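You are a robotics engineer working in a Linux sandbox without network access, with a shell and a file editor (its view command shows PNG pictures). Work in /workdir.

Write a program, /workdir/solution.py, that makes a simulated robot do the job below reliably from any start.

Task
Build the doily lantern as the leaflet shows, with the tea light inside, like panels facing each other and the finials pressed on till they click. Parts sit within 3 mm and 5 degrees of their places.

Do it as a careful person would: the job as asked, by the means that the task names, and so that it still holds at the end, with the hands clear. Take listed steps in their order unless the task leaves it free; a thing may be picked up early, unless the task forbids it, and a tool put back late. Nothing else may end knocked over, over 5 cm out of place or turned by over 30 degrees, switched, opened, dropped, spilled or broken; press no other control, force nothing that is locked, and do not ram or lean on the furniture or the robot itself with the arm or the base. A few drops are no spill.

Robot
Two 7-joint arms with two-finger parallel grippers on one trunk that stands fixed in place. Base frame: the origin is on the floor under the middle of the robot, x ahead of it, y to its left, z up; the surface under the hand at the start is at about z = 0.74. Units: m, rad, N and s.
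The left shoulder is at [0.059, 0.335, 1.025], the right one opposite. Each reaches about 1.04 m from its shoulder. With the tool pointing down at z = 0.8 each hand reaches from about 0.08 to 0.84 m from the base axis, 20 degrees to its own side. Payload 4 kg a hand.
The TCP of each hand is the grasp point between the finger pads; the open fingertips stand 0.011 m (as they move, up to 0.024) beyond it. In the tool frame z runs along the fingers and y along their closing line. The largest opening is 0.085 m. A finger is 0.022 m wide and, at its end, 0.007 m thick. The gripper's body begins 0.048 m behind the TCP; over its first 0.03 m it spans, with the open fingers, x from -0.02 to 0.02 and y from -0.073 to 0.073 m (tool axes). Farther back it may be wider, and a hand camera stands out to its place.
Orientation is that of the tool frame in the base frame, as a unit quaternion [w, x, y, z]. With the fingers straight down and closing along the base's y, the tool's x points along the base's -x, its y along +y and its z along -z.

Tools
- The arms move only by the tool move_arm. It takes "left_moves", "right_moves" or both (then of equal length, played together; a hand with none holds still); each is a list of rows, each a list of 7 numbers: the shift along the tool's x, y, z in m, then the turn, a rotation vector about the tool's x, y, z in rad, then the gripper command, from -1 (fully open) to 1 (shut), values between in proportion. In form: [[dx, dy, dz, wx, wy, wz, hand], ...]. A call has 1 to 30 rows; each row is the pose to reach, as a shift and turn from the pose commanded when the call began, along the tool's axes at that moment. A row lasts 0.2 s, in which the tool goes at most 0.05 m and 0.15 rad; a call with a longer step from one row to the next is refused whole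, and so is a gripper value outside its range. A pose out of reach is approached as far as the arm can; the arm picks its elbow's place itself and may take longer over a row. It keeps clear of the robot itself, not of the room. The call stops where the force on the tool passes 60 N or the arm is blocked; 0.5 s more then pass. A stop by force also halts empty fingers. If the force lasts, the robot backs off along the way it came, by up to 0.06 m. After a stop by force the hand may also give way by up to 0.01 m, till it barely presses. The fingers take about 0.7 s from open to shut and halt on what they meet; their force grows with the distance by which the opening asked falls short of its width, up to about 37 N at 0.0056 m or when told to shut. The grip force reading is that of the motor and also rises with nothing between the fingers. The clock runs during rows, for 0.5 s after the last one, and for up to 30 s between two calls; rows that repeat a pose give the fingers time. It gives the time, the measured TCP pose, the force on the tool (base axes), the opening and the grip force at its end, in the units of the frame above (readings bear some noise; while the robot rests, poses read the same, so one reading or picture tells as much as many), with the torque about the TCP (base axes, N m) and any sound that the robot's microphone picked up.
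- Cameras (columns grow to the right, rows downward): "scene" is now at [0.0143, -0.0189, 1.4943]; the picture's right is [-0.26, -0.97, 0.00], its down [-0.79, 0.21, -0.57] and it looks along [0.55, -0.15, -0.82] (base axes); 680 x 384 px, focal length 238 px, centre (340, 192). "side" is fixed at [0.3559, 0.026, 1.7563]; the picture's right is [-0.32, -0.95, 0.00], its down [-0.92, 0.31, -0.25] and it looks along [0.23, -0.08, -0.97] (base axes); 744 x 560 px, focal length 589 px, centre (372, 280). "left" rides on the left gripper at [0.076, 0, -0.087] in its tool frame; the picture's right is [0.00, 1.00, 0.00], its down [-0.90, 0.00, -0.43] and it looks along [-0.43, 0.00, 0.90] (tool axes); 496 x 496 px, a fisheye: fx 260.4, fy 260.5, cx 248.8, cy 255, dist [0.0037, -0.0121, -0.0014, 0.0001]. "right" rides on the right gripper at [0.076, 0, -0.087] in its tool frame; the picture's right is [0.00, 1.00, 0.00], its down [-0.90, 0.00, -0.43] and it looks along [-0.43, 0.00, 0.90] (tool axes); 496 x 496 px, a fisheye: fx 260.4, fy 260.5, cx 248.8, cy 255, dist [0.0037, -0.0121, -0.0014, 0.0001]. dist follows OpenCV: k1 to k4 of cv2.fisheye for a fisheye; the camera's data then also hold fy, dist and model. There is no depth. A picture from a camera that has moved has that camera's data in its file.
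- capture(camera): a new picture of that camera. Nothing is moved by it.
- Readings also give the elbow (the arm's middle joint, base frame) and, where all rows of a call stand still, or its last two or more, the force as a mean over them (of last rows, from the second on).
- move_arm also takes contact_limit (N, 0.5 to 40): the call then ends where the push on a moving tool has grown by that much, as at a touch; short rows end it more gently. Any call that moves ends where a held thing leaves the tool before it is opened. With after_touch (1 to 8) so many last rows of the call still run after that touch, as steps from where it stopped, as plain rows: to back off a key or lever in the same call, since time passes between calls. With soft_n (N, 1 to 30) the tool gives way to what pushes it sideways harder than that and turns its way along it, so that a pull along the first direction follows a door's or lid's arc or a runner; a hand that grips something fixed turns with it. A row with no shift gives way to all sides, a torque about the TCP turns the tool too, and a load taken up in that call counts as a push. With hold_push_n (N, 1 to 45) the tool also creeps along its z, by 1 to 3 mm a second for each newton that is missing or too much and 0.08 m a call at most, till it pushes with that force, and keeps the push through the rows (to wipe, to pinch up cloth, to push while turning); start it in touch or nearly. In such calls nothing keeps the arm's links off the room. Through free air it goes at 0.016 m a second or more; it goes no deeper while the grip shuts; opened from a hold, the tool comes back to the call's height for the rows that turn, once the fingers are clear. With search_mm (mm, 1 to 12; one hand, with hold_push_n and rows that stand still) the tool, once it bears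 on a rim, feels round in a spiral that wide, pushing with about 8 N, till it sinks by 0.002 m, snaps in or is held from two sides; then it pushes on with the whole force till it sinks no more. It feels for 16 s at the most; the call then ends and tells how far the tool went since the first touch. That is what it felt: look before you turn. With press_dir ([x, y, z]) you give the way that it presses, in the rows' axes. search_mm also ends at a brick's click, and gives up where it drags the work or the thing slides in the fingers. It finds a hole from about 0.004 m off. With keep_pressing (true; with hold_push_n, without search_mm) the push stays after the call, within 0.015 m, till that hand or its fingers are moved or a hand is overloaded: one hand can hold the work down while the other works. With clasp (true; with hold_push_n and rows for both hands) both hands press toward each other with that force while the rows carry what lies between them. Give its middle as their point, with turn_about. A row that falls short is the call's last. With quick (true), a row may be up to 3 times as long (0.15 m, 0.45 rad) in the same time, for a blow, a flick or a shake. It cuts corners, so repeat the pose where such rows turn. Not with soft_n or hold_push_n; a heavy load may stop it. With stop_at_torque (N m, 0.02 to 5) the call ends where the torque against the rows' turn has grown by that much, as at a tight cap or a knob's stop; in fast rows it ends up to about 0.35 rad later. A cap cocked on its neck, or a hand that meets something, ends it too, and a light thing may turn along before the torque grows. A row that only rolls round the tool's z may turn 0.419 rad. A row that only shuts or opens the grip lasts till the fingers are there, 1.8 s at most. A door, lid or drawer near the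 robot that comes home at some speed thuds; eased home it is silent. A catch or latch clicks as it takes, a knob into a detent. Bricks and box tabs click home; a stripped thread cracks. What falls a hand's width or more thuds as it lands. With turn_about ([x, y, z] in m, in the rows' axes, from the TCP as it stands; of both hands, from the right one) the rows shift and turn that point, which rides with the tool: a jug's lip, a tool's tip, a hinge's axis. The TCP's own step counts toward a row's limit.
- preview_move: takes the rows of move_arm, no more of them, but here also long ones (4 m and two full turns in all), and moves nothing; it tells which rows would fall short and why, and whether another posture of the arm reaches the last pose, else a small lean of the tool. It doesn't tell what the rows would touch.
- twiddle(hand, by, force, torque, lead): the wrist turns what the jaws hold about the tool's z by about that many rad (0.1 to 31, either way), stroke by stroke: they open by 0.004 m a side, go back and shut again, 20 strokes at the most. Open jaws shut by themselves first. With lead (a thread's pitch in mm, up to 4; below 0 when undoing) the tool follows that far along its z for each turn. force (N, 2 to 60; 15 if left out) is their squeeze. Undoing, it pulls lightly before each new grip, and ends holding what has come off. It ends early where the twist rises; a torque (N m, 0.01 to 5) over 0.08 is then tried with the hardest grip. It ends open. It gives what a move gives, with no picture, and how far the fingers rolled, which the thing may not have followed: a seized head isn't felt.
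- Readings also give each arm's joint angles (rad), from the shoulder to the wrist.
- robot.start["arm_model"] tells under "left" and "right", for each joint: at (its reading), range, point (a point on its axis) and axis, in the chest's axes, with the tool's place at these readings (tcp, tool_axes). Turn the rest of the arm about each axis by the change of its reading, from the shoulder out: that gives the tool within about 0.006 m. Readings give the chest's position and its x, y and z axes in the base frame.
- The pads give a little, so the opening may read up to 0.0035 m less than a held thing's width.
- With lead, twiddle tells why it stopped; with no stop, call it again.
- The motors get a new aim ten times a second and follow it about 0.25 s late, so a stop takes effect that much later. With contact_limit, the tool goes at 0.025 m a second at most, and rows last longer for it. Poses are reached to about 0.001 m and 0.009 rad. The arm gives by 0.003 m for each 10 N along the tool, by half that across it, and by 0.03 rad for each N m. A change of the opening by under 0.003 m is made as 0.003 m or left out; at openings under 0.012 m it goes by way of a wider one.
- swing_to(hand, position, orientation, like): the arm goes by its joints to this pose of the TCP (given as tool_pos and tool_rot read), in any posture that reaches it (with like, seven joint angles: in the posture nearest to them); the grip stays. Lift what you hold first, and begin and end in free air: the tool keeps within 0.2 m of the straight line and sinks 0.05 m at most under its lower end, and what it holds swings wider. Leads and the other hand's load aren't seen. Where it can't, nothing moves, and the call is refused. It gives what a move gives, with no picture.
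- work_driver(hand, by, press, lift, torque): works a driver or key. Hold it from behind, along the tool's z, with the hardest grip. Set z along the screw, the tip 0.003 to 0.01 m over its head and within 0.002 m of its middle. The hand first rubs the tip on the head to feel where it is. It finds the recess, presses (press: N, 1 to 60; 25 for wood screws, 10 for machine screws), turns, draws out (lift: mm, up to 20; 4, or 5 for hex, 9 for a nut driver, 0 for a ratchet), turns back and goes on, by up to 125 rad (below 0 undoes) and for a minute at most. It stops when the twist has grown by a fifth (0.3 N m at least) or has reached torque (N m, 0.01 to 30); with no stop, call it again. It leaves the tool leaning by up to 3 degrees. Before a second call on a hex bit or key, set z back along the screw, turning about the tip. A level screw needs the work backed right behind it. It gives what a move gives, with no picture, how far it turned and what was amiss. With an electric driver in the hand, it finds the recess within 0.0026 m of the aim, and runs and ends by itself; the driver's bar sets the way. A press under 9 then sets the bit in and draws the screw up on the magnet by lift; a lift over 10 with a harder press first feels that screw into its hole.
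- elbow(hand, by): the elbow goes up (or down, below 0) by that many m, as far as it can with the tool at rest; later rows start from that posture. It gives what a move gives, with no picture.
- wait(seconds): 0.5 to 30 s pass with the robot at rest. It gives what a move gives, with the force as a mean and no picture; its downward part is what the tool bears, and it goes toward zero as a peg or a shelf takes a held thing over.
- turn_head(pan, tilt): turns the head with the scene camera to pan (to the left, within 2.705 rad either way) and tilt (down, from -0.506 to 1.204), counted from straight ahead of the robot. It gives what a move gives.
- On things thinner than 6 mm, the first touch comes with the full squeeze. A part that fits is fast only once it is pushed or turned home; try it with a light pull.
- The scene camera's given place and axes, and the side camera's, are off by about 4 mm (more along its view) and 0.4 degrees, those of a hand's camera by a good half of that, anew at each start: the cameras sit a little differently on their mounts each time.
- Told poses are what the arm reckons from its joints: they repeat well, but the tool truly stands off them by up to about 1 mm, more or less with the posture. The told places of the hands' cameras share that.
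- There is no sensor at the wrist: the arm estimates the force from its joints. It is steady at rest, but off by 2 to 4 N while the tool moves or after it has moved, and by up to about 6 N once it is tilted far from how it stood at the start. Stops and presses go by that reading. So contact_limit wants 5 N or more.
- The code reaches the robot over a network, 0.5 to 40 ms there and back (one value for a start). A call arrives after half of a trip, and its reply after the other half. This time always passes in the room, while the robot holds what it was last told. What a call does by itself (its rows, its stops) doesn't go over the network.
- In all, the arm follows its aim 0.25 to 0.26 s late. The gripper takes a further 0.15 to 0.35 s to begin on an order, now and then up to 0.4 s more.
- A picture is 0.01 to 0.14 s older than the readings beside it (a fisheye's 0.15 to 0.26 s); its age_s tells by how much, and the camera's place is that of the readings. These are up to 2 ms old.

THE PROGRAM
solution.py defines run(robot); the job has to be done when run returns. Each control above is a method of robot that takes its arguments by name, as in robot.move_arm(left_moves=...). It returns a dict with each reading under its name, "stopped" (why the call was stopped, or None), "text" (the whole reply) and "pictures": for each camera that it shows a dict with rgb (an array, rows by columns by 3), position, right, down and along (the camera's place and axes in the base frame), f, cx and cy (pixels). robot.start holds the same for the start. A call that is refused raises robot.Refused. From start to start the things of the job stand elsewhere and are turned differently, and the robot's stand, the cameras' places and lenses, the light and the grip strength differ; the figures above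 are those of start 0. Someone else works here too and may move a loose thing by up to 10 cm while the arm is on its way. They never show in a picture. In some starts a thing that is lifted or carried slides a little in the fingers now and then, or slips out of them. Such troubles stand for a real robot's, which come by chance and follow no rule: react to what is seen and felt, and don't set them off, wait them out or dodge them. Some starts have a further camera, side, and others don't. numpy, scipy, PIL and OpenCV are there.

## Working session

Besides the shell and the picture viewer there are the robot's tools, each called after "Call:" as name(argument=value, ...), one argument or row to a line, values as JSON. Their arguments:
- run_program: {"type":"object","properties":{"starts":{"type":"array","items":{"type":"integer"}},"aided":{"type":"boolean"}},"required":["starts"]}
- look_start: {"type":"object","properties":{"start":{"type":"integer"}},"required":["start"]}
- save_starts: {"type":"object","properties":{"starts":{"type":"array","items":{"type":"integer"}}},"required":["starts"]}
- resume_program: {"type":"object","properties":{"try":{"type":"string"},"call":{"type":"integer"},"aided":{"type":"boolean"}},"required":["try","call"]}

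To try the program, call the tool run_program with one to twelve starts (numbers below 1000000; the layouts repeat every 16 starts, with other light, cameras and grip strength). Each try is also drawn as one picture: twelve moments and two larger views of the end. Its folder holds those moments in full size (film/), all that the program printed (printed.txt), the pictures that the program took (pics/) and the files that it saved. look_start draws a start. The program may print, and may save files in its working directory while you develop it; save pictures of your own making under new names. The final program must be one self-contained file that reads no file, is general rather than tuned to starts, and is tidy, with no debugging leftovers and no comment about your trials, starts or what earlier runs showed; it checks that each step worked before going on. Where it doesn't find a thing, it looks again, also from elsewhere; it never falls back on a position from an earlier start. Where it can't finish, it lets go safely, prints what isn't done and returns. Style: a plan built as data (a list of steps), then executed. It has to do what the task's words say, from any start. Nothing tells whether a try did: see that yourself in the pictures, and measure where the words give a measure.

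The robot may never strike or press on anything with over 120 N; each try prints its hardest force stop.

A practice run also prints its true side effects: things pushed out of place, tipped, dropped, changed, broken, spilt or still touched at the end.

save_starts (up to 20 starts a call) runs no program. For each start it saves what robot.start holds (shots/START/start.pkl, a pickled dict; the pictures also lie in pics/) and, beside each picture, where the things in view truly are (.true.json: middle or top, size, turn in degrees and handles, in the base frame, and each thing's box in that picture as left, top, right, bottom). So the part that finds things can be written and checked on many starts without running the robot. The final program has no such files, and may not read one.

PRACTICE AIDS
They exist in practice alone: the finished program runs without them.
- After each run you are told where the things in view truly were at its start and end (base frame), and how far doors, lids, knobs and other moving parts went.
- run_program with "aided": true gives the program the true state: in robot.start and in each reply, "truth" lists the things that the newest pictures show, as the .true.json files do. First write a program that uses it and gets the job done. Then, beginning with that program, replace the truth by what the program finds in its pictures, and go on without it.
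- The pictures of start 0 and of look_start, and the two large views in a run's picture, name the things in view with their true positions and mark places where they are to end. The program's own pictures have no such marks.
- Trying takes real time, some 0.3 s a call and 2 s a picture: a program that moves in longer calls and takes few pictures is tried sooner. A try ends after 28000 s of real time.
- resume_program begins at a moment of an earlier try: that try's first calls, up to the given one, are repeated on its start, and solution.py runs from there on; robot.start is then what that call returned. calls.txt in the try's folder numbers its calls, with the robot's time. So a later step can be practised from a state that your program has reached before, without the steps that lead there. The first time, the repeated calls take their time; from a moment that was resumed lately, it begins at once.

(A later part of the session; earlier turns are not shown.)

```bash
cd /workdir/dev; cat p0_math.py p1_shape.py p1b_parts.py
```

```text
import functools
import itertools

import cv2
import numpy as np
from scipy import ndimage
from scipy.spatial import ConvexHull
from scipy.spatial.transform import Rotation

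MM = 0.001
DEG = np.pi / 180
TABLE = 0.74
EX, EY, EZ = np.eye(3)


# ---------------------------------------------------------------- poses (4 x 4 matrices)

def rotation(vector):
    return Rotation.from_rotvec(vector).as_matrix()


def rotvec(R):
    return Rotation.from_matrix(R[:3, :3]).as_rotvec()


def pose(p=(0, 0, 0), R=None):
    T = np.eye(4)
    T[:3, 3] = p
    if R is not None:
        T[:3, :3] = R[:3, :3]
    return T


def turn(axis, angle):
    return pose(R=rotation(np.asarray(axis, float) * angle))


def spins(count):
    return [turn(EZ, 2 * np.pi * k / count) for k in range(count)]


def flat_pose(x, y, z, yaw=0.0):
    return pose((x, y, z), rotation(EZ * yaw))


def inv(T):
    return pose(-T[:3, :3].T @ T[:3, 3], T[:3, :3].T)


def apply(T, points):
    return np.asarray(points, float) @ T[:3, :3].T + T[:3, 3]


def shifted(T, d):
    return pose(T[:3, 3] + d, T)


def raised(T, h):
    return shifted(T, EZ * h)


def about(point, R):
    """The motion that turns things round a point."""
    return pose(point, R) @ pose(-point)


def levelled(T):
    return flat_pose(*T[:3, 3], heading(T[:, 0]))


def blend(A, B, s):
    w = rotvec(A[:3, :3].T @ B[:3, :3])
    return pose(A[:3, 3] + s * (B[:3, 3] - A[:3, 3]), A[:3, :3] @ rotation(s * w))


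def gap(A, B):
    """Distance and angle between two poses."""
    return norm(A[:3, 3] - B[:3, 3]), norm(rotvec(A[:3, :3].T @ B[:3, :3]))


def norm(v):
    return np.linalg.norm(v, axis=-1)


def unit(v):
    return v / np.maximum(norm(v), 1e-12)[..., None]


def wrap(angle, period=2 * np.pi):
    return (angle + period / 2) % period - period / 2


def heading(v):
    return np.arctan2(v[1], v[0])


def first(option):
    return option[0]


def lean(T):
    """Angle between a pose's z axis and the vertical."""
    return np.arccos(np.clip(T[2, 2], -1, 1))


# ---------------------------------------------------------------- shapes

WHITE, TAN, BROWN, BRASS, DARK, PINK, BLUE, BLACK, WAX, TEAL = range(10)
COLOURS = np.array([(1, 1, 1), (.92, .78, .56), (.52, .35, .28), (.80, .58, .16), (.14, .10, .08),
                    (.88, .52, .62), (.34, .52, .74), (.2, .2, .2), (1.1, 1.1, 1.08), (.25, .6, .62)])
SKIN = 0.03 * MM


class Solid:
    """A convex piece of one material: its planes, and samples along its edges."""

    def __init__(self, corners, material, edged=True, spacing=3 * MM):
        self.corners, self.material = np.asarray(corners, float), material
        hull = ConvexHull(self.corners)
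        planes, self.faces = hull.equations, hull.simplices
        self.planes = planes[np.unique(planes.round(7) + 0.0, axis=0, return_index=True)[1]]
        self.edges = []
        for i, (face, beside) in enumerate(zip(hull.simplices, hull.neighbors)):
            for k, j in enumerate(beside):
                if edged and j > i and planes[i, :3] @ planes[j, :3] < 0.9999:
                    a, b = self.corners[np.delete(face, k)]
                    if norm(b - a) > 0.5 * MM:
                        n = int(np.ceil(norm(b - a) / spacing))
                        self.edges += [(a + (b - a) * (s + .5) / n, unit(b - a), planes[i, :3], planes[j, :3])
                                       for s in range(n)]

    def skin(self, spacing=5 * MM):
        """Points all over the surface."""
        points = [self.corners]
        for a, b, c in self.corners[self.faces]:
            u, v = np.meshgrid(*[np.linspace(0, 1, int(norm(p - a) / spacing) + 2) for p in (b, c)])
            points.append(a + np.outer(u[u + v <= 1], b - a) + np.outer(v[u + v <= 1], c - a))
        return np.vstack(points)


def thinned(points, cell):
    return points[np.unique(np.floor(points / cell), axis=0, return_index=True)[1]]


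def box(x, y, z, material, **kw):
    """Each of x, y and z is a half size or a (low, high) pair."""
    spans = [(-s, s) if np.isscalar(s) else s for s in (x, y, z)]
    return Solid(list(itertools.product(*spans)), material, **kw)


def lathe(profile, material, at=(0, 0), sides=20, **kw):
    """A solid of revolution about z from (radius, height) pairs."""
    angles = np.arange(sides) * 2 * np.pi / sides
    grow = 2 / (1 + np.cos(np.pi / sides))
    return Solid([(at[0] + grow * r * np.cos(a), at[1] + grow * r * np.sin(a), z)
                  for r, z in profile for a in angles], material, **kw)


def dome(radius, z0, height, steps=4):
    return [(radius * np.cos(a), z0 + height * np.sin(a)) for a in np.linspace(0, 1.4, steps + 1)]


class Shape:
    def __init__(self, *solids):
        self.solids = solids
        self.planes = np.vstack([s.planes for s in solids])
        self.first = np.cumsum([0] + [len(s.planes) for s in solids[:-1]])
        self.materials = np.array([s.material for s in solids])
        self.edges = np.array([e for s in solids for e in s.edges]).reshape(-1, 4, 3)
        self.edge_materials = np.array([s.material for s in solids for _ in s.edges], int)
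        self.corners = np.vstack([s.corners for s in solids])
        self.middle = (self.corners.min(0) + self.corners.max(0)) / 2
        self.radius = norm(self.corners - self.middle).max()
        self.boxes = np.array([(s.corners.min(0), s.corners.max(0)) for s in solids])
        self.skin = np.vstack([thinned(self.corners, 3 * MM), thinned(np.vstack([s.skin() for s in solids]), 8 * MM)])

    def cast(self, origin, rays):
        """Depth and material of the first hit of each ray, in the shape's own frame."""
        depth, material = np.full(len(rays), np.inf), np.zeros(len(rays), int)
        near = norm(np.cross(rays, self.middle - origin)) < self.radius
        if near.any():
            slope = rays[near] @ self.planes[:, :3].T
            slope[np.abs(slope) < 1e-12] = 1e-12
            t = -(self.planes[:, :3] @ origin + self.planes[:, 3]) / slope
            enter = np.maximum.reduceat(np.where(slope < 0, t, -np.inf), self.first, axis=1)
            leave = np.minimum.reduceat(np.where(slope > 0, t, np.inf), self.first, axis=1)
            enter[(enter > leave) | (enter < 0)] = np.inf
            depth[near], material[near] = enter.min(1), self.materials[enter.argmin(1)]
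        return depth, material


class Body:
    """A shape whose local pose is counted from its parent: another body, a hand, or None for the room."""

    def __init__(self, name, shape, local, parent=None):
        self.name, self.shape, self.local, self.parent = name, shape, local, parent
        self.seats = []

    @property
    def T(self):
        return self.local if self.parent is None else self.parent.T @ self.local

    @property
    def middle(self):
        return apply(self.T, self.shape.middle)

    @property
    def held(self):
        return self.parent is not None and (not isinstance(self.parent, Body) or self.parent.held)

    def put(self, T, parent=None):
        self.local, self.parent = T if parent is None else inv(parent.T) @ T, parent

    def lineage(self):
        """This body and the bodies that carry it."""
        return [self] + (self.parent.lineage() if isinstance(self.parent, Body) else [])

    def seen_at(self, view):
        return self.local if self.parent is None else self.parent.seen_at(view) @ self.local


def cast(placed, eye, rays):
    """Depth, material and index of the first of the placed shapes (shape, pose) that each ray meets."""
    depth = np.full(len(rays), np.inf)
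    material, index = np.full(len(rays), WHITE), np.full(len(rays), -1)
    for i, (shape, T) in enumerate(placed):
        d, m = shape.cast(apply(inv(T), eye), rays @ T[:3, :3])
        hit = d < depth
        depth[hit], material[hit], index[hit] = d[hit], m[hit], i
    return depth, material, index


def in_sight(placed, eye, points):
    """Which of these points, lying on a surface or in free air, can be seen from the eye."""
    flat = points.reshape(-1, 3)
    return (cast(placed, eye, unit(flat - eye))[0] > norm(flat - eye) - 3 * MM).reshape(points.shape[:-1])


# ---------------------------------------------------------------- the kit

PANELS = ('pink panel', 'blue panel')
CORNERS = [(-1, -1), (1, -1), (1, 1), (-1, 1)]
PITCH = 0.046
DECK = 0.028
POST_LENGTH, PIN_TOP = 0.130, 0.1493
PANEL_HEIGHT = 0.109
RACK_FLOOR = 0.005
LEAFLET_LEAN = 30 * DEG


def mark(x, y, z, half, material):
    """A square patch on a level face."""
    return box((x - half, x + half), (y - half, y + half), (z, z + SKIN), material)


def block(x, y, height):
    """A dark block whose outline counts only round its top, since its foot merges with its shadow."""
    return box(x, y, (0, height - SKIN), BROWN, edged=False), box(x, y, (height - SKIN, height), BROWN)


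def panel_shape(paper):
    return Shape(box(.041, .0016, (0, PANEL_HEIGHT), TAN),
                 *[box(.0307, sorted((s * .0016, s * (.0016 + SKIN))), (.0075, .1015), paper) for s in (1, -1)])


SHAPES = {
    'base': Shape(*block(.064, .064, DECK),
                  lathe([(.0218 - SKIN, DECK), (.0218 - SKIN, .0354 - SKIN)], BROWN, sides=28, edged=False),
                  lathe([(.0218, .0354 - SKIN), (.0218, .0354)], BRASS, sides=28),
                  lathe([(.0195, .0354), (.0195, .0354 + SKIN)], BROWN, edged=False),
                  *[mark(a * PITCH, b * PITCH, DECK, .0094, DARK) for a, b in CORNERS]),
    'tea light': Shape(lathe([(.019, 0), (.019, .017)], WAX, sides=32),
                       lathe([(.002, .017), (.004, .024), (.0005, .037)], BRASS, sides=10)),
    'post': Shape(box(.009, .009, (0, POST_LENGTH), TAN),
                  lathe([(.004, POST_LENGTH)] + dome(.004, PIN_TOP - .004, .004, 3), TAN, sides=12)),
    'pink panel': panel_shape(PINK),
    'blue panel': panel_shape(BLUE),
    'roof': Shape(box(.064, .064, (0, .007), BROWN),
                  Solid([(a * r, b * r, z) for a, b in CORNERS for r, z in ((.030, .007), (.006, .026))], BROWN),
                  lathe([(.0102, .030), (.0102, .043)], BRASS, edged=False),
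                  lathe([(.0102 + SKIN, .043)] + dome(.0102 + SKIN, .0433, .0047), BRASS),
                  *[lathe([(.0046, .007), (.0046, .007 + SKIN)], DARK, at=(a * PITCH, b * PITCH), sides=12)
                    for a, b in CORNERS]),
    'finial': Shape(lathe([(.0079, 0)] + dome(.0079, .011, .011), BRASS, spacing=2 * MM),
                    lathe([(.0042, -SKIN), (.0042, 0)], DARK, sides=12)),
    'post rack': Shape(*block(.028, .093, .0215)),
    'panel rack': Shape(*block(.045, .0775, .018)),
    'leaflet': Shape(box((-.002, .002), .25, (0, .31), WHITE, edged=False)),
}
LYING = turn(EY, np.pi / 2)
RESTS = {'finial': [raised(LYING, .0079), np.eye(4)], 'post': [raised(LYING, .009), np.eye(4)],
         **dict.fromkeys(PANELS, [raised(turn(EX, np.pi / 2), .0016)])}


# ---------------------------------------------------------------- the gripper's shape

DOWN = pose(R=np.diag([-1., 1., -1.]))
LENS = pose((0.0758, 0, -0.0874), rotation(EY * -25.5 * DEG) @ rotation(EZ * 90 * DEG))
OPEN = 0.085
PAD = 0.011
OPEN_PADS = Shape(*[box(.0106, sorted((s * .0425, s * .0496)), (-.0295, .008), BLACK, spacing=1.5 * MM)
                    for s in (1, -1)])


def tool_axes(azimuth, tilt):
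    """The tool pointing down and then tilted toward the azimuth; its camera is on the side behind."""
    return turn(EZ, azimuth) @ turn(EY, -tilt) @ DOWN


def tip_length(width):
    """How far the fingertips stand beyond the TCP at an opening."""
    return 0.0240 - 0.0130 * (max(width - 0.010, 0) / 0.075) ** 2.3


def hand_boxes(width):
    """Boxes that hold the gripper and its camera, as low and high corners in the tool frame."""
    tip, y = tip_length(width), width / 2
    finger = [((-PAD, y, tip - .038), (PAD, y + .0075, tip)),
              ((-.012, y, tip - .045), (.012, y + .013, tip - .007)),
              ((-.016, y, tip - .045), (.016, y + .022, tip - .028)),
              ((-.020, y, -.060), (.020, y + .033, tip - .038))]
    other = [((lo[0], -hi[1], lo[2]), (hi[0], -lo[1], hi[2])) for lo, hi in finger]
    wide = .064 + .13 * width
    body = [((-.020, -wide, -.095), (.020, wide, -.048)), ((-.030, -.045, -.100), (.030, .045, -.060)),
            ((-.040, -.040, -.135), (.040, .040, -.092)), ((-.058, -.020, -.122), (-.033, .020, -.080)),
            ((.060, -.020, -.120), (.100, .020, -.080)), ((.035, -.020, -.128), (.070, .020, -.104)),
            ((.030, -.048, -.162), (.083, .048, -.133))]
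    return np.array(finger + other + body)


@functools.lru_cache(None)
def hand_shape(width):
    """What of the gripper can stand in a camera's way."""
    tip, y = tip_length(width) - 0.001, width / 2
    solids = [box(.02, .0375, (-.08, -.048), BLACK, edged=False), box(.04, .04, (-.30, -.135), BLACK, edged=False)]
    for s in (1, -1):
        solids.append(box(.0105, sorted((s * (y + .0005), s * (y + .006))), (tip - .0375, tip - .004), BLACK,
                          edged=False))
        for link in (((.008, y + .006, tip - .006), (.008, y + .011, tip - .009), (.014, y + .002, tip - .038),
                      (.014, y + .022, tip - .034)),
                     ((.02, y + .001, tip - .04), (.015, y + .032, tip - .036), (.02, .005, -.08), (.02, .075, -.08),
                      (.02, y + .04, tip - .05))):
            solids.append(Solid([(a * x, s * b, z) for a in (1, -1) for x, b, z in link], BLACK, edged=False))
    return Shape(*solids)
```

```bash
cd /workdir/dev; cat p2_view.py p3_arm.py
```

```text
# ---------------------------------------------------------------- pictures and the fitting of shapes to them

PLAIN_TOP = np.array([(.28, -.57), (.98, .45)])


class Mount:
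    """How a camera truly sits, counted from where it is said to sit."""

    def __init__(self):
        self.local = np.eye(4)


class View:
    """One picture, with its camera and the state of both hands."""

    def __init__(self, camera, picture, mount, tools, widths):
        self.camera, self.mount, self.tools, self.widths = camera, mount, tools, widths
        axes = np.column_stack([picture[k] for k in ('right', 'down', 'along')])
        self.told = pose(picture['position'], Rotation.from_matrix(axes).as_matrix())
        self.local = np.eye(4)
        self.focal = np.array([picture['f'], picture.get('fy', picture['f'])], float)
        self.centre = np.array([picture['cx'], picture['cy']], float)
        self.dist = np.array(picture['dist']) if picture.get('model') == 'fisheye' else None
        self.rgb = np.asarray(picture['rgb'], np.float32)
        self.size = np.array(self.rgb.shape[1::-1])
        self.image = self.rgb / self.white()
        self.linear = self.image ** 2.2
        self.nearest = self.known = None

    def white(self):
        """The colour of the table top, the commonest light colour in the picture."""
        pixels = self.rgb[::4, ::4].reshape(-1, 3)
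        light = pixels[pixels.min(1) > 0.6 * np.percentile(pixels.min(1), 90)]
        return np.maximum(np.median(light, axis=0), 1) if len(light) else np.ones(3, np.float32)

    def classes(self):
        """The material that each pixel's colour suggests."""
        r, g, b = np.moveaxis(cv2.GaussianBlur(self.image, (0, 0), 0.6) + 0.03, 2, 0)
        u, w, light = np.log(g / r), np.log(b / g), np.maximum(r, b)
        strength, hue = np.hypot(u, w), np.arctan2(w, u) / DEG
        grey = strength < 0.055 + 0.025 / light
        return np.select([grey & (light > 0.55), grey, light < 0.24, (hue > -60) & (hue < 20),
                          (hue >= 20) & (hue < 100), (hue >= 100) | (hue < -176), (w < -0.45) & (hue > -122),
                          (hue > -133) & (light > 0.42)],
                         [WHITE, BLACK, DARK, TEAL, BLUE, PINK, BRASS, TAN], BROWN).astype(np.uint8)

    def allow_for(self, bodies):
        """Notes, on a coarse grid, how near the grippers and these bodies come and which materials they show."""
        pixels = np.moveaxis(np.mgrid[2:self.size[1] + 2:4, 2:self.size[0] + 2:4][::-1], 0, -1)
        hits = cast(self.placed(bodies), self.eye, self.rays(pixels.reshape(-1, 2)))
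        depth, material, index = [a.reshape(pixels.shape[:2]) for a in hits]
        depth[ndimage.binary_dilation(index >= len(bodies))] = 0
        self.nearest = ndimage.minimum_filter(depth, 3)
        self.known = np.array([ndimage.binary_dilation((index >= 0) & ((material == m) | (m == WHITE)))
                               for m in range(len(COLOURS))])

    def probe(self, points, wanted):
        """The material seen at each point, and whether that can tell if a wanted one is there."""
        pixels = self.project(points)
        column, row = np.moveaxis(np.clip(pixels.round(), 0, self.size - 1).astype(int), -1, 0)
        seen, cell = self.classes[row, column], (row // 4, column // 4)
        masked = (self.nearest[cell] < norm(points - self.eye) - .015) | self.known[list(wanted)].any(0)[cell]
        return seen, self.inside(pixels) & (seen != BLACK) & ~masked

    @property
    def T(self):
        return self.told @ self.mount.local @ self.local

    @property
    def eye(self):
        return self.T[:3, 3]

    def placed(self, bodies):
        """The shapes and poses of these bodies and of both grippers when the picture was taken."""
        return ([(b.shape, b.seen_at(self)) for b in bodies]
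                + [(hand_shape(round(self.widths[name], 3)), T) for name, T in self.tools.items()])

    def shows(self, bodies, points):
        return in_sight(self.placed(bodies), self.eye, points) & self.inside(self.project(points))

    def bend(self, angle):
        return angle * (1 + sum(k * angle ** (2 * i + 2) for i, k in enumerate(self.dist)))

    def project(self, points):
        c = apply(inv(self.T), points)
        r = np.maximum(norm(c[..., :2]), 1e-9)
        angle = np.minimum(np.arctan2(r, c[..., 2]), 1.45)
        radius = np.tan(angle) if self.dist is None else self.bend(angle)
        return c[..., :2] * (radius / r)[..., None] * self.focal + self.centre

    def rays(self, pixels):
        d = (np.asarray(pixels, float) - self.centre) / self.focal
        radius = np.maximum(norm(d), 1e-9)
        if self.dist is None:
            angle = np.arctan(radius)
        else:
            grid = np.linspace(0, 1.45, 600)
            angle = np.interp(radius, self.bend(grid), grid)
        c = np.concatenate([d * (np.sin(angle) / radius)[..., None], np.cos(angle)[..., None]], -1)
        return c @ self.T[:3, :3].T

    def onto(self, pixels, height):
        """Where the rays of these pixels meet a level plane."""
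        rays, origin = self.rays(pixels), self.eye
        return origin + rays * ((height - origin[2]) / np.minimum(rays[..., 2], -1e-3))[..., None]

    def inside(self, pixels, margin=4):
        ok = np.all((pixels > margin) & (pixels < self.size - 1 - margin), -1)
        return ok if self.dist is None else ok & (norm((pixels - self.centre) / self.focal) < 0.99)

    def sample(self, pixels, image=None):
        image = self.image if image is None else image
        at = [pixels[..., 1], pixels[..., 0]]
        if image.ndim == 2:
            return ndimage.map_coordinates(image, at, order=1, mode='nearest')
        return np.stack([self.sample(pixels, image[..., c]) for c in range(image.shape[2])], -1)


def find_edges(view, body, scene, reach):
    """Looks for the body's outline within reach pixels of where its pose puts it.

    Returns the outline samples that should be visible (in the body's frame), their normals in the
    picture, the pixels at which an edge was found, and a weight that is 0 where there was none.
    """
    T, eye, edges = body.seen_at(view), view.eye, body.shape.edges
    sight = unit(apply(inv(T), eye) - edges[:, 0])
    facing = np.einsum('nij,nj->ni', edges[:, 2:], sight)
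    keep = (facing.max(1) > 0) & (facing.min(1) <= 0) & (norm(np.cross(edges[:, 1], sight)) > 0.25)
    keep &= view.inside(view.project(apply(T, edges[:, 0])), reach + 3)
    edges, inner = edges[keep], body.shape.edge_materials[keep]
    points = apply(T, edges[:, 0])
    pixels = view.project(points)
    tangent = unit(view.project(apply(T, edges[:, 0] + 1e-5 * edges[:, 1])) - pixels)
    normal = tangent[:, ::-1] * (1, -1)
    outward = view.project(apply(T, edges[:, 0] + 1e-5 * (edges[:, 2] + edges[:, 3]))) - pixels
    normal *= np.sign(np.sum(normal * outward, 1))[:, None]
    probes = pixels + normal * np.array([-2.5, -0.4, 0.7, 2.5])[:, None, None]
    hits = cast(view.placed(scene), eye, view.rays(probes.reshape(-1, 2)))
    depth, material, index = [a.reshape(4, -1) for a in hits]
    own = index == scene.index(body)
    keep = own[1] & (material[1] == inner) & (material[2] == material[3])
    keep &= np.all(own | (depth > norm(points - eye) - 2 * MM), 0)
    keep &= np.abs(depth[1] - norm(points - eye)) < 12 * MM
    step = COLOURS[material[2]] - COLOURS[inner]
    ground = view.onto(pixels, TABLE)[:, :2]
    busy = np.where(index[2] < 0, np.any((ground < PLAIN_TOP[0]) | (ground > PLAIN_TOP[1]), 1), material[2] == WHITE)
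    keep &= norm(step) > 0.1
    edges, pixels, tangent, normal, step, busy = [a[keep] for a in (edges, pixels, tangent, normal, step, busy)]
    offsets = np.arange(-reach - 1.5, reach + 1.51, 0.5)
    grid = (pixels[:, None, None] + normal[:, None, None] * offsets[:, None, None]
            + tangent[:, None, None] * np.array([-1.5, -0.5, 0.5, 1.5])[:, None])
    profile = view.sample(grid).mean(2)
    change = profile[:, 3:] - profile[:, :-3]
    slope = np.where(busy[:, None], norm(change), np.einsum('nsc,nc->ns', change, unit(step)))
    pale = (inner == WAX)[keep]
    slope[pale] = 3 * np.abs(slope[pale])
    offsets = offsets[:-3] + 0.75
    mid = slope[:, 1:-1]
    peaks = np.where((mid >= slope[:, :-2]) & (mid >= slope[:, 2:]), mid, 0)
    strength = np.minimum(peaks, 0.6 * norm(step)[:, None] + 0.1 * peaks)
    best = np.argmax(strength * np.exp(-0.5 * (offsets[1:-1] / reach) ** 2), 1)
    rows = np.arange(len(best))
    light = view.sample(grid, view.linear).mean(2)
    rise = light[:, 3:] - light[:, :-3]
    around = np.clip(best[:, None] + np.arange(-1, 4), 0, len(offsets) - 1)
    rise = np.einsum('nsc,nc->ns', rise[rows[:, None], around], unit(rise[rows, best + 1]))
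    top = np.argmax(rise[:, 1:-1], 1)
    a, b, c = (rise[rows, top + k] for k in range(3))
    shift = offsets[around[rows, top + 1]] + np.clip(0.25 * (c - a) / np.maximum(2 * b - a - c, 1e-6), -0.3, 0.3)
    weight = np.clip((peaks[rows, best] - 0.03) / 0.12, 0, 1)
    return edges[:, 0], normal, pixels + normal * shift[:, None], weight


def screw_rows(T, points, gradient):
    """Derivative of residuals by a small shift and turn in the axes of T."""
    return np.hstack([gradient @ T[:3, :3], np.cross(points - T[:3, 3], gradient) @ T[:3, :3]])


def spread(shift, angle):
    """Prior deviations of a pose: mm along and degrees about its own axes."""
    return np.concatenate([np.broadcast_to(shift, 3) * MM, np.broadcast_to(angle, 3) * DEG])


def fit(views, free, scene, anchors=(), reaches=(6, 4, 2.5, 2)):
    """Fits poses to the edges in the views.

    free maps bodies, mounts and views to prior deviations; anchors are bodies whose edges count
    although they stay. Returns for each body how many samples of its outline were found and expected.
    """
    items = list(free)
    slot = {item: slice(6 * i, 6 * i + 6) for i, item in enumerate(items)}
    start = {item: item.local.copy() for item in items}
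    prior = 1 / np.concatenate([free[item] for item in items]) ** 2
    bodies = [b for b in items if isinstance(b, Body)] + list(anchors)
    scene = list(scene) + [b for b in bodies if b not in scene]
    for reach in reaches:
        found = [(v, b) + find_edges(v, b, scene, reach) for v in views for b in bodies]
        found = [f for f in found if len(f[2])]
        for scale in (reach / 2, reach / 3, reach / 4, reach / 4):
            drift = np.concatenate([np.r_[D[:3, 3], rotvec(D)] for D in (inv(start[i]) @ i.local for i in items)])
            H, g = np.diag(prior), prior * drift
            tally = {b: np.zeros(2) for b in bodies}
            for view, body, local, normal, target, weight in found:
                T = body.seen_at(view)
                points = apply(T, local)
                moved = view.project(points + 1e-6 * np.vstack([np.zeros(3), np.eye(3)])[:, None])
                miss = np.sum((moved[0] - target) * normal, 1)
                gradient = np.sum((moved[1:] - moved[0]) * normal, 2).T / 1e-6
                J = np.zeros((len(miss), len(g)))
                for item in set(body.lineage()).intersection(slot):
                    J[:, slot[item]] = screw_rows(item.seen_at(view), points, gradient)
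                for item in {view, view.mount}.intersection(slot):
                    J[:, slot[item]] = -screw_rows(view.T, points, gradient)
                w = weight / (1 + (miss / scale) ** 2) ** 2
                H, g = H + J.T @ (J * w[:, None]), g + J.T @ (w * miss)
                tally[body] += np.sum((weight > 0.1) / (1 + miss ** 4)), len(miss)
            delta = -np.linalg.solve(H, g)
            for item in items:
                d = delta[slot[item]]
                item.local = item.local @ pose(d[:3], rotation(d[3:]))
    return tally


def share(tally, *bodies):
    """The share of the bodies' outlines that a fit has found."""
    found, expected = np.sum([tally[b] for b in bodies], 0)
    return found / max(expected, 8)


# ---------------------------------------------------------------- the arms

SWAYS = [(0, 0, 0), (1, 0, 0), (0, 1, 0), (-1, 0, 0), (0, -1, 0), (1, 1, 0), (-1, -1, 0)]


class Trouble(Exception):
    """A step did not go as planned."""


class Astray(Trouble):
    """A thing is not where it was thought to be."""

    def __init__(self, body, why):
        super().__init__(f'the {body.name} {why}')
        self.body = body


def rotations(axis, angles):
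    return Rotation.from_rotvec(np.outer(angles, axis)).as_matrix()


def zyz(R):
    return np.column_stack([np.arctan2(R[:, 1, 2], R[:, 0, 2]), np.arccos(np.clip(R[:, 2, 2], -1, 1)),
                            np.arctan2(R[:, 2, 1], -R[:, 2, 0])])


class Kinematics:
    """Forward and inverse kinematics of one arm, good enough to choose among its postures."""

    SWIVELS = np.arange(-60, 61, 7.5) * DEG

    def __init__(self, model, chest):
        self.rest, self.range = np.array(model['at']), np.array(model['range'])
        self.points = apply(chest, model['point'])
        self.axes = unit(np.array(model['axis']) @ chest[:3, :3].T)
        self.tool = chest @ pose(model['tcp'], Rotation.from_matrix(np.array(model['tool_axes']).T).as_matrix())
        joints, axes, tool = [a[0] for a in self.forward(np.zeros((1, 7)))]
        self.signs = np.sign([axes[i, 1 if i % 2 else 2] for i in range(7)])
        self.upright = tool[:3, :3]
        self.shoulder = np.r_[joints[0, :2], joints[1, 2]]
        self.upper, self.fore, self.wrist = np.diff(np.r_[joints[1::2, 2], tool[2, 3]])

    def within(self, q):
        return np.clip(q, self.range[:, 0] + .1, self.range[:, 1] - .1)

    def forward(self, q):
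        """Joint points, joint axes and tool poses for rows of joint angles."""
        T = np.tile(np.eye(4), (len(q), 1, 1))
        joints, axes = [], []
        for point, axis, angles in zip(self.points, self.axes, (q - self.rest).T):
            joints.append(T[:, :3, :3] @ point + T[:, :3, 3])
            axes.append(T[:, :3, :3] @ axis)
            step = np.tile(np.eye(4), (len(q), 1, 1))
            step[:, :3, :3] = rotations(axis, angles)
            step[:, :3, 3] = point - step[:, :3, :3] @ point
            T = T @ step
        return np.stack(joints, 1), np.stack(axes, 1), T @ self.tool

    def tool_at(self, q):
        return self.forward(q[None])[2][0]

    def inverse(self, T):
        """For each swivel of the elbow: joint angles, elbow, wrist and the least room left to a limit."""
        wrist = T[:3, 3] - self.wrist * T[:3, 2]
        span, along = norm(wrist - self.shoulder), unit(wrist - self.shoulder)
        bend = np.arccos(np.clip((span ** 2 - self.upper ** 2 - self.fore ** 2) / (2 * self.upper * self.fore),
                                 -1, 0.9999))
        rise = np.arctan2(self.fore * np.sin(bend), self.upper + self.fore * np.cos(bend))
        up = unit(EZ - along[2] * along)
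        out = np.outer(np.cos(self.SWIVELS), up) + np.outer(np.sin(self.SWIVELS), np.cross(up, along))
        z, y = np.cos(rise) * along + np.sin(rise) * out, np.cross(out, along)
        upper = np.stack([np.cross(y, z), y, z], -1)
        hand = np.swapaxes(upper @ rotation(EY * bend), 1, 2) @ T[:3, :3] @ self.upright.T
        shoulder = zyz(upper)
        back = np.abs(shoulder[:, 0]) + np.abs(shoulder[:, 2]) > np.pi
        shoulder[back] = wrap(shoulder[back] * (1, -1, 1) + (np.pi, 0, np.pi))
        q = np.column_stack([shoulder, np.full(len(z), bend), zyz(hand)]) * self.signs
        room = np.minimum(q - self.range[:, 0], self.range[:, 1] - q)
        room[:, 3] = np.minimum(room[:, 3], bend - 0.35)
        room = np.minimum(room.min(1), np.abs(q[:, [1, 5]]).min(1) - 0.05)
        return q, self.shoulder + self.upper * z, wrist, room


class Hand:
    """One arm's readings and its basic moves. T is the measured pose of the tool and aim the commanded one."""

    def __init__(self, rig, name, model, chest):
        self.rig, self.name, self.side = rig, name, 1 if name == 'left' else -1
        self.kinematics = Kinematics(model, chest)
        self.mount, self.command, self.aim = Mount(), -1.0, None
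        self.load, self.grip, self.held_width = None, None, 0.0

    def read(self, reply):
        w, x, y, z = reply[self.name + '_tool_rot']
        self.T = pose(reply[self.name + '_tool_pos'], Rotation.from_quat([x, y, z, w]).as_matrix())
        self.q = np.array(reply[self.name + '_joint angles'])
        self.elbow = np.array(reply[self.name + '_elbow'])
        self.force = np.array(reply[self.name + '_ft_force'])
        self.width = reply[self.name + '_width']
        if self.aim is None:
            self.aim = self.T

    def seen_at(self, view):
        return view.tools[self.name]

    def play(self, path, **options):
        """One call of move_arm through these poses."""
        steps = [inv(self.aim) @ T for T in path]
        rows = [[*map(float, D[:3, 3]), *map(float, rotvec(D)), self.command] for D in steps]
        reply = self.rig.call('move_arm', **{self.name + '_moves': rows}, **options)
        if 'hold_push_n' in options:
            self.aim = self.T
        elif reply['stopped']:
            line = [blend(A, B, s) for A, B in zip([self.aim] + path, path) for s in np.linspace(0, 1, 21)]
            self.aim = min(line, key=lambda T: norm(T[:3, 3] - self.T[:3, 3]))
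        else:
            self.aim = path[-1]
        self.check_load()
        return reply

    def move(self, *poses, step=0.03, **options):
        """Goes straight through the poses; returns why it was stopped, or None."""
        path, last = [], self.aim
        for T in poses:
            distance, angle = gap(last, T)
            n = max(1, int(np.ceil(max(distance / step, angle / min(0.13, 4 * step)))))
            path += [blend(last, T, (k + 1) / n) for k in range(n)]
            last = T
        for first in range(0, len(path), 30):
            stopped = self.play(path[first:first + 30], **options)['stopped']
            if stopped:
                return stopped

    def settle(self, T, point):
        """Goes to a pose. As the joints move in steps, it tries slight leans until a carried point is on the spot."""
        misses = [np.zeros(3)]
        for sway in SWAYS:
            self.move(shifted(about(point, turn(sway, 0.25 * DEG)) @ T, -np.mean(misses, 0)))
            miss = apply(self.T @ inv(T), point) - point
            misses.append(miss + np.mean(misses, 0))
            if norm(miss[:2]) < 0.35 * MM:
                break
        log('    settle', len(misses) - 1, (miss * 1000).round(1))

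    def stay(self, n=1, **options):
        return self.play([self.aim] * n, **options)

    def open_to(self, width):
        self.command = float(np.clip(1 - 2 * width / OPEN, -1, 1))
        self.stay()

    def rise(self, height):
        """Goes straight up by as much of the height as the arm can."""
        for h in np.linspace(height, 0, 4, endpoint=False):
            if self.kinematics.inverse(raised(self.aim, h))[3].max() > 0:
                return self.move(raised(self.aim, h), step=.01, contact_limit=10)

    def swing(self, T, q):
        """Goes by the joints to a pose, in the posture nearest to q."""
        x, y, z, w = map(float, Rotation.from_matrix(T[:3, :3]).as_quat())
        stopped = self.rig.call('swing_to', hand=self.name, position=[float(v) for v in T[:3, 3]],
                                orientation=[w, x, y, z], like=[float(v) for v in q])['stopped']
        self.aim = self.T if stopped else T
        self.check_load()
        if stopped:
            raise Trouble(f'the {self.name} arm was stopped on its way: {stopped}')

    def check_load(self):
        body = self.load
        if body and self.width < max(self.held_width - 0.004, 0.0012):
            self.load = None
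            body.put(body.T)
            raise Astray(body, 'slipped out of the fingers')


class Rig:
    """The robot: both hands and the cameras."""

    def __init__(self, robot):
        self.robot, self.clicks, start = robot, 0, robot.start
        chest = pose(start['chest position'], np.array(start['chest axes']).T)
        self.hands = {n: Hand(self, n, start['arm_model'][n], chest) for n in ('left', 'right')}
        self.left, self.right = self.hands['left'], self.hands['right']
        self.left.other, self.right.other = self.right, self.left
        self.take(start)

    def take(self, reply):
        for hand in self.hands.values():
            hand.read(reply)

    def call(self, control, **arguments):
        reply = getattr(self.robot, control)(**arguments)
        self.take(reply)
        self.clicks += any(line.startswith('heard') and ('snap' in line or 'click' in line)
                           for line in reply['text'].splitlines())
        return reply

    def look(self, *cameras):
        """One view from each of the cameras."""
        tools = {n: h.T for n, h in self.hands.items()}
        widths = {n: h.width for n, h in self.hands.items()}
        views = []
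        for camera in cameras:
            picture = self.robot.capture(camera=camera)['pictures'][camera]
            view = View(camera, picture, self.hands[camera].mount if camera in tools else Mount(), tools, widths)
            if camera in tools:
                hand = self.hands[camera]
                tools[camera] = hand.T = pose(hand.T[:3, 3], view.told @ inv(LENS))
                view.told = hand.T @ LENS
            views.append(view)
        return views
```

```bash
cd /workdir/dev; cat p4_space.py p5_find.py
```

```text
# ---------------------------------------------------------------- free space and ways through it

LINK_RADII = np.array([.062, .052, .048])
WRIST_END = 0.135
TRUNK = 0.16
BOX_CORNERS = np.array(list(itertools.product((0, 1), repeat=3)))


def box_distance(points, boxes):
    """For each box, the signed distance of the nearest point."""
    if not len(points):
        return np.full(len(boxes), np.inf)
    out = np.abs(points[:, None] - boxes.mean(1)) - (boxes[:, 1] - boxes[:, 0]) / 2
    return (norm(np.maximum(out, 0)) + np.minimum(out.max(-1), 0)).min(0)


def box_corners(boxes):
    return boxes[:, BOX_CORNERS, np.arange(3)]


def segment_distance(points, a, b):
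    along = np.clip((points - a) @ (b - a) / norm(b - a) ** 2, 0, 1)
    return norm(points - a - along[:, None] * (b - a))


@functools.lru_cache(None)
def hand_skin(width):
    return Shape(*[box(*zip(lo, hi), BLACK, edged=False) for lo, hi in hand_boxes(width)]).skin


def arm_line(hand, T, elbow):
    """Shoulder, elbow, wrist and the end of the wrist's link."""
    return np.array([hand.kinematics.shoulder, elbow, *apply(T, [-EZ * hand.kinematics.wrist, -EZ * WRIST_END])])


def home(hand):
    """The pose, posture and elbow of a parked arm: on its own side, high over the table's near edge."""
    T = pose((0.34, 0.38 * hand.side, 1.10), DOWN)
    q, elbow = hand.kinematics.inverse(T)[:2]
    return T, q[len(q) // 2], elbow[len(q) // 2]


class Space:
    """What one arm has to keep clear of: things, walls, the table and the other arm, as it stands or once parked."""

    def __init__(self, scene, hand, ignore=(), parked=False, sinking=0.0, extra=()):
        self.hand, self.walls, other = hand, scene.walls, hand.other
        T, _, elbow = home(other) if parked else (other.T, other.q, other.elbow)
        tools = [raised(T, -depth) for depth in np.linspace(0, sinking, int(sinking / .04) + 1)]
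        self.blinds = [(hand_shape(round(other.width, 3)), T)]
        clouds = [apply(b.T, b.shape.skin) for b in [*scene.bodies, *scene.lids, *extra]
                  if b not in ignore and hand.load not in b.lineage() and not (parked and b.held)]
        self.points = np.vstack(clouds + [apply(T, hand_skin(round(other.width, 2))) for T in tools])
        lines = [arm_line(other, T, elbow) for T in tools]
        self.links = np.vstack([np.linspace(a, b, 12) for line in lines for a, b in zip(line, line[1:])])
        self.link_radii = np.tile(np.repeat(LINK_RADII, 12), len(lines))

    def box_gaps(self, T, boxes):
        """How far each box, given in the frame T, is from the nearest obstacle."""
        local = apply(inv(T), self.points)
        local = local[np.all((local > boxes[:, 0].min(0) - .03) & (local < boxes[:, 1].max(0) + .03), 1)]
        corners = apply(T, box_corners(boxes))
        gaps = [box_distance(local, boxes), corners[..., 2].min(1) - TABLE, corners[..., 0].min(1) - TRUNK,
                (corners @ self.walls[:, :3].T + self.walls[:, 3]).min((1, 2))]
        for radius in np.unique(self.link_radii):
            gaps.append(box_distance(apply(inv(T), self.links[self.link_radii == radius]), boxes) - radius - .02)
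        return np.min(gaps, 0)

    def link_gaps(self, T, elbow):
        line = arm_line(self.hand, T, elbow)
        high = self.points[self.points[:, 2] > line[1:, 2].min() - 0.1]
        gaps = []
        for a, b, radius in zip(line, line[1:], LINK_RADII):
            near = np.r_[segment_distance(high, a, b), segment_distance(self.links, a, b) - self.link_radii - .02,
                         self.walls @ np.r_[b, 1], b[2] - TABLE]
            gaps.append(near.min() - radius)
        return np.array(gaps)

    def gaps(self, T, elbow, width, load=None):
        """Clearance of each piece of the gripper, the arm and the load, a shape at a pose in the tool frame."""
        gaps = [self.box_gaps(T, hand_boxes(width)), self.link_gaps(T, elbow)]
        if load:
            gaps.append(self.box_gaps(T @ load.local, load.shape.boxes))
        return np.concatenate(gaps)

    def posture(self, poses, widths, margin=0.0):
        """The best posture for a run of nearby poses, as its cost and the joint angles at the first one."""
        kinematics, cost, solutions = self.hand.kinematics, 0, []
        for T in poses:
            q, elbow, _, room = kinematics.inverse(T)
            to_wall = (elbow @ self.walls[:, :3].T + self.walls[:, 3]).min(1) - LINK_RADII[0]
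            wrapped = np.abs(q - solutions[0][0]).max(1) > 1.2 if solutions else False
            cost = np.maximum(cost, np.where((room < 0.1) | (to_wall < 0.02) | wrapped, np.inf,
                                             3 * np.exp(-np.maximum(room, 0) / 0.15) + np.exp(-to_wall / 0.03)))
            if np.isinf(cost).all():
                return np.inf, None
            solutions.append((q, elbow))
        across = max(0, -self.hand.side * poses[0][1, 3] - 0.08)
        cost = cost + 0.4 * (kinematics.SWIVELS - 0.2 * self.hand.side) ** 2 + 3 * across
        best = np.argmin(cost + 0.01 * np.abs(solutions[0][0] - self.hand.q).max(1))
        cost = cost[best]
        for T, (_, elbow) in zip(poses[::-1], solutions[::-1]):
            gaps = np.min([self.gaps(T, elbow[best], width) for width in widths], 0) - margin
            gaps[[2, 3, 6, 7]] -= 0.004
            gaps[8:] -= 0.008
            if gaps.min() < 0:
                return np.inf, None
            cost += 0.3 * np.exp(-gaps / 0.005).sum() / len(poses)
        return cost, solutions[0][0][best]

    def clear(self, a, b, margin):
        """Whether the arm stays clear while its joints go from a to b."""
        hand = self.hand
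        q = np.linspace(a, b, int(np.abs(b - a) @ (.7, .7, .5, .6, .35, .45, .12) / 0.02) + 2)
        joints, _, tools = hand.kinematics.forward(q)
        order = np.random.default_rng(0).permutation(len(q))
        return all(np.all(self.gaps(tools[i], joints[i, 3], hand.width, hand.load) > margin) for i in order)

    def routes(self, q):
        """Chains of postures that lead clear of everything from the present one to q, the shortest first."""
        hand, start = self.hand, self.hand.q
        joints, _, tools = hand.kinematics.forward(np.array([start, q]))
        at_ends = np.minimum(*[self.gaps(T, j[3], hand.width, hand.load) for T, j in zip(tools, joints)])
        margin = np.minimum(at_ends - 0.004, 0.022)
        lift = -np.eye(7)[1] * hand.kinematics.signs[1]
        fold = np.eye(7)[3] * hand.kinematics.signs[3]
        chains = [[]]
        for up in [a * lift + b * fold for a, b in ((.08, 0), (.16, 0), (.26, 0), (.3, .2), (.42, .15), (.55, .35))]:
            chains += [[(start + q) / 2 + up], [start + up], [q + up], [start + up, q + up]]
        for up in (.3 * lift + .2 * fold, .55 * lift + .35 * fold):
            chains += [[start + up, np.r_[start[:k], q[k:]] + up, q + up] for k in (6, 4)]
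            chains += [[start + up, np.r_[q[:k], start[k:]] + up, q + up] for k in (6, 4)]
        for chain in chains:
            chain = [start] + [hand.kinematics.within(v) for v in chain] + [q]
            if all(self.clear(a, b, margin) for a, b in zip(chain, chain[1:])):
                yield chain
        yield from self.detours(start, q, margin)

    def detours(self, start, goal, margin):
        """Grows random chains of rising postures from both ends, and yields those that meet."""
        kinematics, random, trees = self.hand.kinematics, np.random.default_rng(0), [[[start]], [[goal]]]
        for k in range(500):
            near, far = trees[k % 2], trees[1 - k % 2]
            chain = near[random.integers(len(near))]
            q = kinematics.within(chain[-1] + random.normal(size=7) * (.2, .2, .2, .3, .4, .3, .4))
            old, new = kinematics.forward(np.array([chain[-1], q]))[2][:, :3, 3]
            if new[2] > min(old[2], 1.0) and new[0] > .25 and self.clear(chain[-1], q, margin):
                near.append(chain + [q])
                rest = min(far, key=lambda other: norm(other[-1] - q))
                if self.clear(q, rest[-1], margin):
                    yield (near[-1] + rest[::-1])[::-1 if k % 2 else 1]


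def follow(hand, a, b, T, splits=5):
    """Swings from the posture a to b, where the tool is at T; in halves if it would sag, swing wide or is refused."""
    points = hand.kinematics.forward(np.linspace(a, b, 15))[2][:, :3, 3]
    sag = points[[0, -1], 2].min() - points[:, 2].min()
    wide = segment_distance(points, points[0], points[-1] + 1e-6).max()
    if sag < 0.03 and wide < 0.12:
        try:
            return hand.swing(T, b)
        except hand.rig.robot.Refused:
            if splits <= 0:
                raise
    middle = (a + b) / 2
    follow(hand, a, middle, hand.kinematics.tool_at(middle), splits - 1)
    follow(hand, middle, b, T, splits - 1)


def try_routes(scene, hand, T, q):
    """Takes the tool through free air to T in the posture q, if there is a way; says whether there was."""
    for _ in range(3):
        for chain in itertools.islice(Space(scene, hand).routes(q), 4):
            try:
                for a, b in zip(chain, chain[1:]):
                    follow(hand, a, b, T if b is q else hand.kinematics.tool_at(b))
                return True
            except hand.rig.robot.Refused:
                if norm(hand.q - chain[0]) > 0.02:
                    break
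        else:
            break
    return False


def park(scene, hand):
    """Takes a hand home; says whether it got there."""
    T, q, _ = home(hand)
    q[6] = np.clip(hand.q[6], -2.7, 2.7)
    return gap(hand.T, T)[0] < 0.03 or try_routes(scene, hand, hand.kinematics.tool_at(q), q)


def travel(scene, hand, T, q):
    """Parks the other arm and takes this one to T in the posture q."""
    if not park(scene, hand.other):
        park(scene, hand)
        park(scene, hand.other)
    if not (try_routes(scene, hand, T, q) or park(scene, hand) and try_routes(scene, hand, T, q)):
        raise Trouble(f'the {hand.name} arm found no free way')


def camera_at(target, distance, azimuth, pitch):
    """The tool pose at which the hand's camera looks at a point, pitched that far below the horizontal."""
    C = tool_axes(azimuth, 64.5 * DEG - pitch) @ LENS
    return pose(target - C[:3, 2] * distance, C) @ inv(LENS)


# ---------------------------------------------------------------- finding things

WOOD, YELLOW, PAPER, BARE = (BROWN, DARK), (TAN, BRASS), (PINK, BLUE), (WHITE,)


def grid(xs, ys, zs):
    return np.array(list(itertools.product(*map(np.atleast_1d, (xs, ys, zs)))))


def face(x, y, z):
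    return grid(np.linspace(-x, x, int(x / .01) + 2), np.linspace(-y, y, int(y / .01) + 2), z)


def border(x, y, z):
    points = face(x, y, z)
    return points[np.isclose(np.abs(points[:, 0]), x) | np.isclose(np.abs(points[:, 1]), y)]


def circle(radius, z):
    return np.array([(radius * np.cos(a), radius * np.sin(a), z) for a in np.arange(8) * np.pi / 4])


PANEL_PROBES = [(PAPER + (TAN,), .3, grid((-.025, 0, .025), 0, (.05, .09))),
                (PAPER, .2, grid((-.025, .025), 0, (.05, .09))),
                ((TAN,), .2, grid((-.036, .036), 0, (.05, .09)))]
PROBES = {
    'base': [(WOOD, 1, face(.058, .058, DECK)), ((DARK,), .4, grid((-PITCH, PITCH), (-PITCH, PITCH), DECK)),
             (YELLOW, .4, circle(.0206, .035)), (BARE, .6, border(.076, .076, DECK))],
    'roof': [(WOOD, 1, face(.058, .058, .007)), ((BRASS,), .6, circle(.004, .042)),
             (BARE, .6, border(.074, .074, .007))],
    'post': [((TAN,), .5, grid(0, 0, (.04, .07, .1, .125)))],
    'pink panel': PANEL_PROBES,
    'blue panel': PANEL_PROBES,
    'post rack': [(WOOD, .6, face(.022, .087, .02)), (BARE, .3, border(.040, .105, .02))],
    'panel rack': [(WOOD, .6, face(.04, .071, .0185)), (BARE, .3, border(.057, .089, .0185))],
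    'finial': [((BRASS,), 1, grid(0, 0, (.006, .010, .014))), (YELLOW, .5, grid(0, 0, (.002, .019)))],
    'tea light': [(YELLOW, 1, grid(0, 0, (.024, .028))), (BARE, 1, circle(.016, .017))],
}


def lone_panel_probes(paper):
    rim, outside = [border(.036 + d, .0508 + d, 0)[::2, (0, 2, 1)] + EZ * PANEL_HEIGHT / 2 for d in (0, .011)]
    return [((paper,), 1, grid((-.026, -.012, .012, .026), 0, (.012, .02, .089, .097))), ((TAN,), 1, rim),
            (BARE, .4, outside)]


LONE_PROBES = {
    'post': [((TAN,), 1, grid((-.005, .005), (-.005, .005), np.linspace(.004, .126, 6))),
             ((TAN,), .1, grid(0, 0, (.136, .144))), (BARE, .15, grid(0, 0, (-.012, .16)))],
    'pink panel': lone_panel_probes(PINK),
    'blue panel': lone_panel_probes(BLUE),
    'roof': [(WOOD, 1, grid(np.linspace(-.06, .06, 5), np.linspace(-.06, .06, 5), .004)),
             ((BRASS,), .3, circle(.004, .042)), (BARE, .5, border(.074, .074, .004)[::3])],
    'finial': PROBES['finial'],
}


def evidence(views, wanted, points):
    """How far the views agree that the points have one of the wanted colours: 1 for yes, -1 for bare table."""
    value = np.full(len(COLOURS), -0.3)
    value[[WHITE, TEAL]], value[list(wanted)] = -1, 1
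    total = count = 0
    for view in views:
        seen, telling = view.probe(points, wanted)
        total, count = total + telling * value[seen], count + telling
    return total / np.maximum(count, min(len(views), 2))


def search(views, bodies, area, turns, cell):
    """Slides and turns a group of bodies over an area (low and high corner), best matches first.

    Yields a score up to 1 and the motion that takes the group there.
    """
    pivot = apply(bodies[0].T, bodies[0].shape.middle) * (1, 1, 0)
    layers = {}
    for body in bodies:
        for wanted, weight, points in PROBES[body.name]:
            for p in apply(body.T, points) - pivot:
                layers.setdefault((wanted, round(p[2] / .004) * .004), []).append((*p[:2], weight / len(points)))
    probes = np.vstack(list(layers.values()))
    pad = int(norm(probes[:, :2]).max() / cell) + 2
    nx, ny = ((np.asarray(area[1]) - area[0]) / cell).astype(int) + 1
    xy = np.moveaxis(np.mgrid[-pad:nx + pad, -pad:ny + pad], 0, -1) * cell + area[0]
    scores = np.zeros((len(turns), nx, ny), np.float32)
    for (wanted, z), layer in layers.items():
        seen = evidence(views, wanted, np.dstack([xy, np.full(xy.shape[:2], z)])).astype(np.float32)
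        layer = np.array(layer)
        for score, angle in zip(scores, turns):
            cells = (layer[:, :2] @ turn(EZ, angle)[:2, :2].T / cell).round().astype(int) + pad
            for (i, j), weight in zip(cells, layer[:, 2] / probes[:, 2].sum()):
                score += float(weight) * seen[i:i + nx, j:j + ny]
    scores = 0.7 * scores + 0.3 * ndimage.uniform_filter(scores, (1, 3, 3))
    best, xy = scores.max(0), xy[pad:-pad, pad:-pad]
    while best.max() > 0:
        i, j = np.unravel_index(best.argmax(), best.shape)
        yield best[i, j], flat_pose(*xy[i, j], 0, turns[scores[:, i, j].argmax()]) @ pose(-pivot)
        best[norm(xy - xy[i, j]) < 0.6 * bodies[0].shape.radius + 0.008] = 0


def tumble(views, body, area):
    """Poses in any attitude and at any height at which a part matches the views' colours, the best first."""
    probes, shape, random = LONE_PROBES[body.name], body.shape, np.random.default_rng(0)
    corners = box_corners(shape.boxes).reshape(-1, 3)

    def spread_out(R, p, points):
        return np.einsum('nij,kj->nki', R, points - shape.middle) + p[:, None]

    def score(R, p):
        sunk = np.maximum(TABLE - spread_out(R, p, corners)[..., 2].min(1) - .002, 0)
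        return (sum(weight * evidence(views, wanted, spread_out(R, p, points)).mean(1) for wanted, weight, points in probes)
                / sum(weight for _, weight, _ in probes) - 20 * sunk)

    wanted, _, points = probes[0]
    cells = np.mgrid[area[0][0]:area[1][0]:.006, area[0][1]:area[1][1]:.006, TABLE + .003:TABLE + .19:.006]
    cells = cells.reshape(3, -1).T
    cells = cells[evidence(views, wanted, cells) > .6]
    if not len(cells):
        return []
    count, keep = 6000, 30
    R = rotations(EZ, random.uniform(0, 2 * np.pi, count)) @ RESTS.get(body.name, [np.eye(4)])[0][:3, :3]
    R[::2] = Rotation.random(count // 2, 0).as_matrix()
    p = random.choice(cells, count) - np.einsum('nij,nj->ni', R, random.choice(points, count) - shape.middle)
    best = np.argsort(-score(R, p))[:keep]
    R, p = R[best], p[best]
    for size in np.geomspace(1, .08, 18):
        steps = random.normal(size=(2, keep * 24, 3)) * np.tile(np.linspace(0, size, 24), keep)[:, None]
        R = Rotation.from_rotvec(steps[0] * 15 * DEG).as_matrix() @ np.repeat(R, 24, 0)
        p = np.repeat(p, 24, 0) + steps[1] * .15 * shape.radius
        scores = score(R, p)
        best = scores.reshape(keep, 24).argmax(1) + 24 * np.arange(keep)
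        R, p, scores = R[best], p[best], scores[best]
    found = []
    for i in np.argsort(-scores):
        if all(norm(apply(T, shape.middle) - p[i]) > .012 for _, T in found):
            found.append((scores[i], pose(p[i], R[i]) @ pose(-shape.middle)))
    return found


def find_leaflet(views, nearest):
    """The leaflet's pose: that of the leaning plane on which the views agree best about its print."""
    feet, ys, heights = np.arange(nearest, nearest + .25, .005), np.arange(-.70, .20, .005), np.arange(.015, .2, .005)
    points = grid(feet, ys, heights).reshape(len(feet), len(ys), -1, 3)
    points[..., 0] += points[..., 2] * np.tan(LEAFLET_LEAN)
    inks = []
    for view in views:
        ink = cv2.GaussianBlur(view.image[..., 1], (0, 0), 1.2) - cv2.GaussianBlur(view.image[..., 1], (0, 0), 5)
        pixels = view.project(points + EZ * TABLE)
        open_view = view.inside(pixels, 12) & (view.sample((pixels - 2) / 4, np.isinf(view.nearest) * 1.0) > .5)
        inks.append(view.sample(pixels, np.clip(ink, -.08, .08)) * open_view)
    agreement = (np.sum(inks, 0) ** 2 - np.sum(np.square(inks), 0)).sum(2)
    agreement = ndimage.uniform_filter1d(agreement, int(.38 / .005), axis=1, mode='constant')
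    i, j = np.unravel_index(agreement.argmax(), agreement.shape)
    return pose((feet[i], ys[j], TABLE)) @ turn(EY, LEAFLET_LEAN)


def table_edge(views):
    """How far the table goes to the right."""
    ys = np.arange(-.45, -.95, -.005)
    bare = evidence(views, BARE, grid(np.arange(.36, .74, .02), ys, TABLE)).reshape(-1, len(ys))
    return ys[np.argmax(np.cumsum(np.percentile(bare, 70, axis=0) - 0.3))]


def groove_turn(views, post, scene):
    """The quarter turns that bring a post's x and y axes onto its grooved faces, and how sure that is."""
    across = np.array([-6.2, -1.4, -.7, 0, .7, 1.4, 6.2]) * MM
    darkness = np.zeros(4)
    for k, view in itertools.product(range(4), views):
        T = post.seen_at(view) @ turn(EZ, k * np.pi / 2)
        points = apply(T, grid(.009, across, np.arange(.04, .125, .008))).reshape(len(across), -1, 3)
        rows = view.shows(scene, points).all(0)
        pixels = view.project(points[:, rows])
        if rows.sum() > 2 and T[:3, 0] @ unit(view.eye - points.mean((0, 1))) > 0.15:
            light = view.sample(pixels).sum(-1).mean(1)
            width = norm(pixels[0] - pixels[-1]).mean()
            contrast = 1 - light[1:-1].min() / light[[0, -1]].mean()
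            weight = np.clip((width - 6) / 2, 0, 1) * np.sqrt(rows.mean())
            darkness[k] += weight * np.clip(contrast / 0.1 - 1.4, -1, 1)
    scores = darkness + np.roll(darkness, -1) - darkness.sum() / 2
    return int(scores.argmax()), np.diff(np.sort(scores))[-1]


def paper_colour(views, panel, scene):
    votes = np.zeros(len(COLOURS))
    for view in views:
        points = apply(panel.seen_at(view), grid((-.026, -.02, .02, .026), (-.0017, .0017), (.03, .06, .085, .093)))
        column, row = view.project(points[view.shows(scene, points)]).round().astype(int).T
        votes += np.bincount(view.classes[row, column], minlength=len(COLOURS))
    return 'pink panel' if votes[PINK] > votes[BLUE] else 'blue panel'
```

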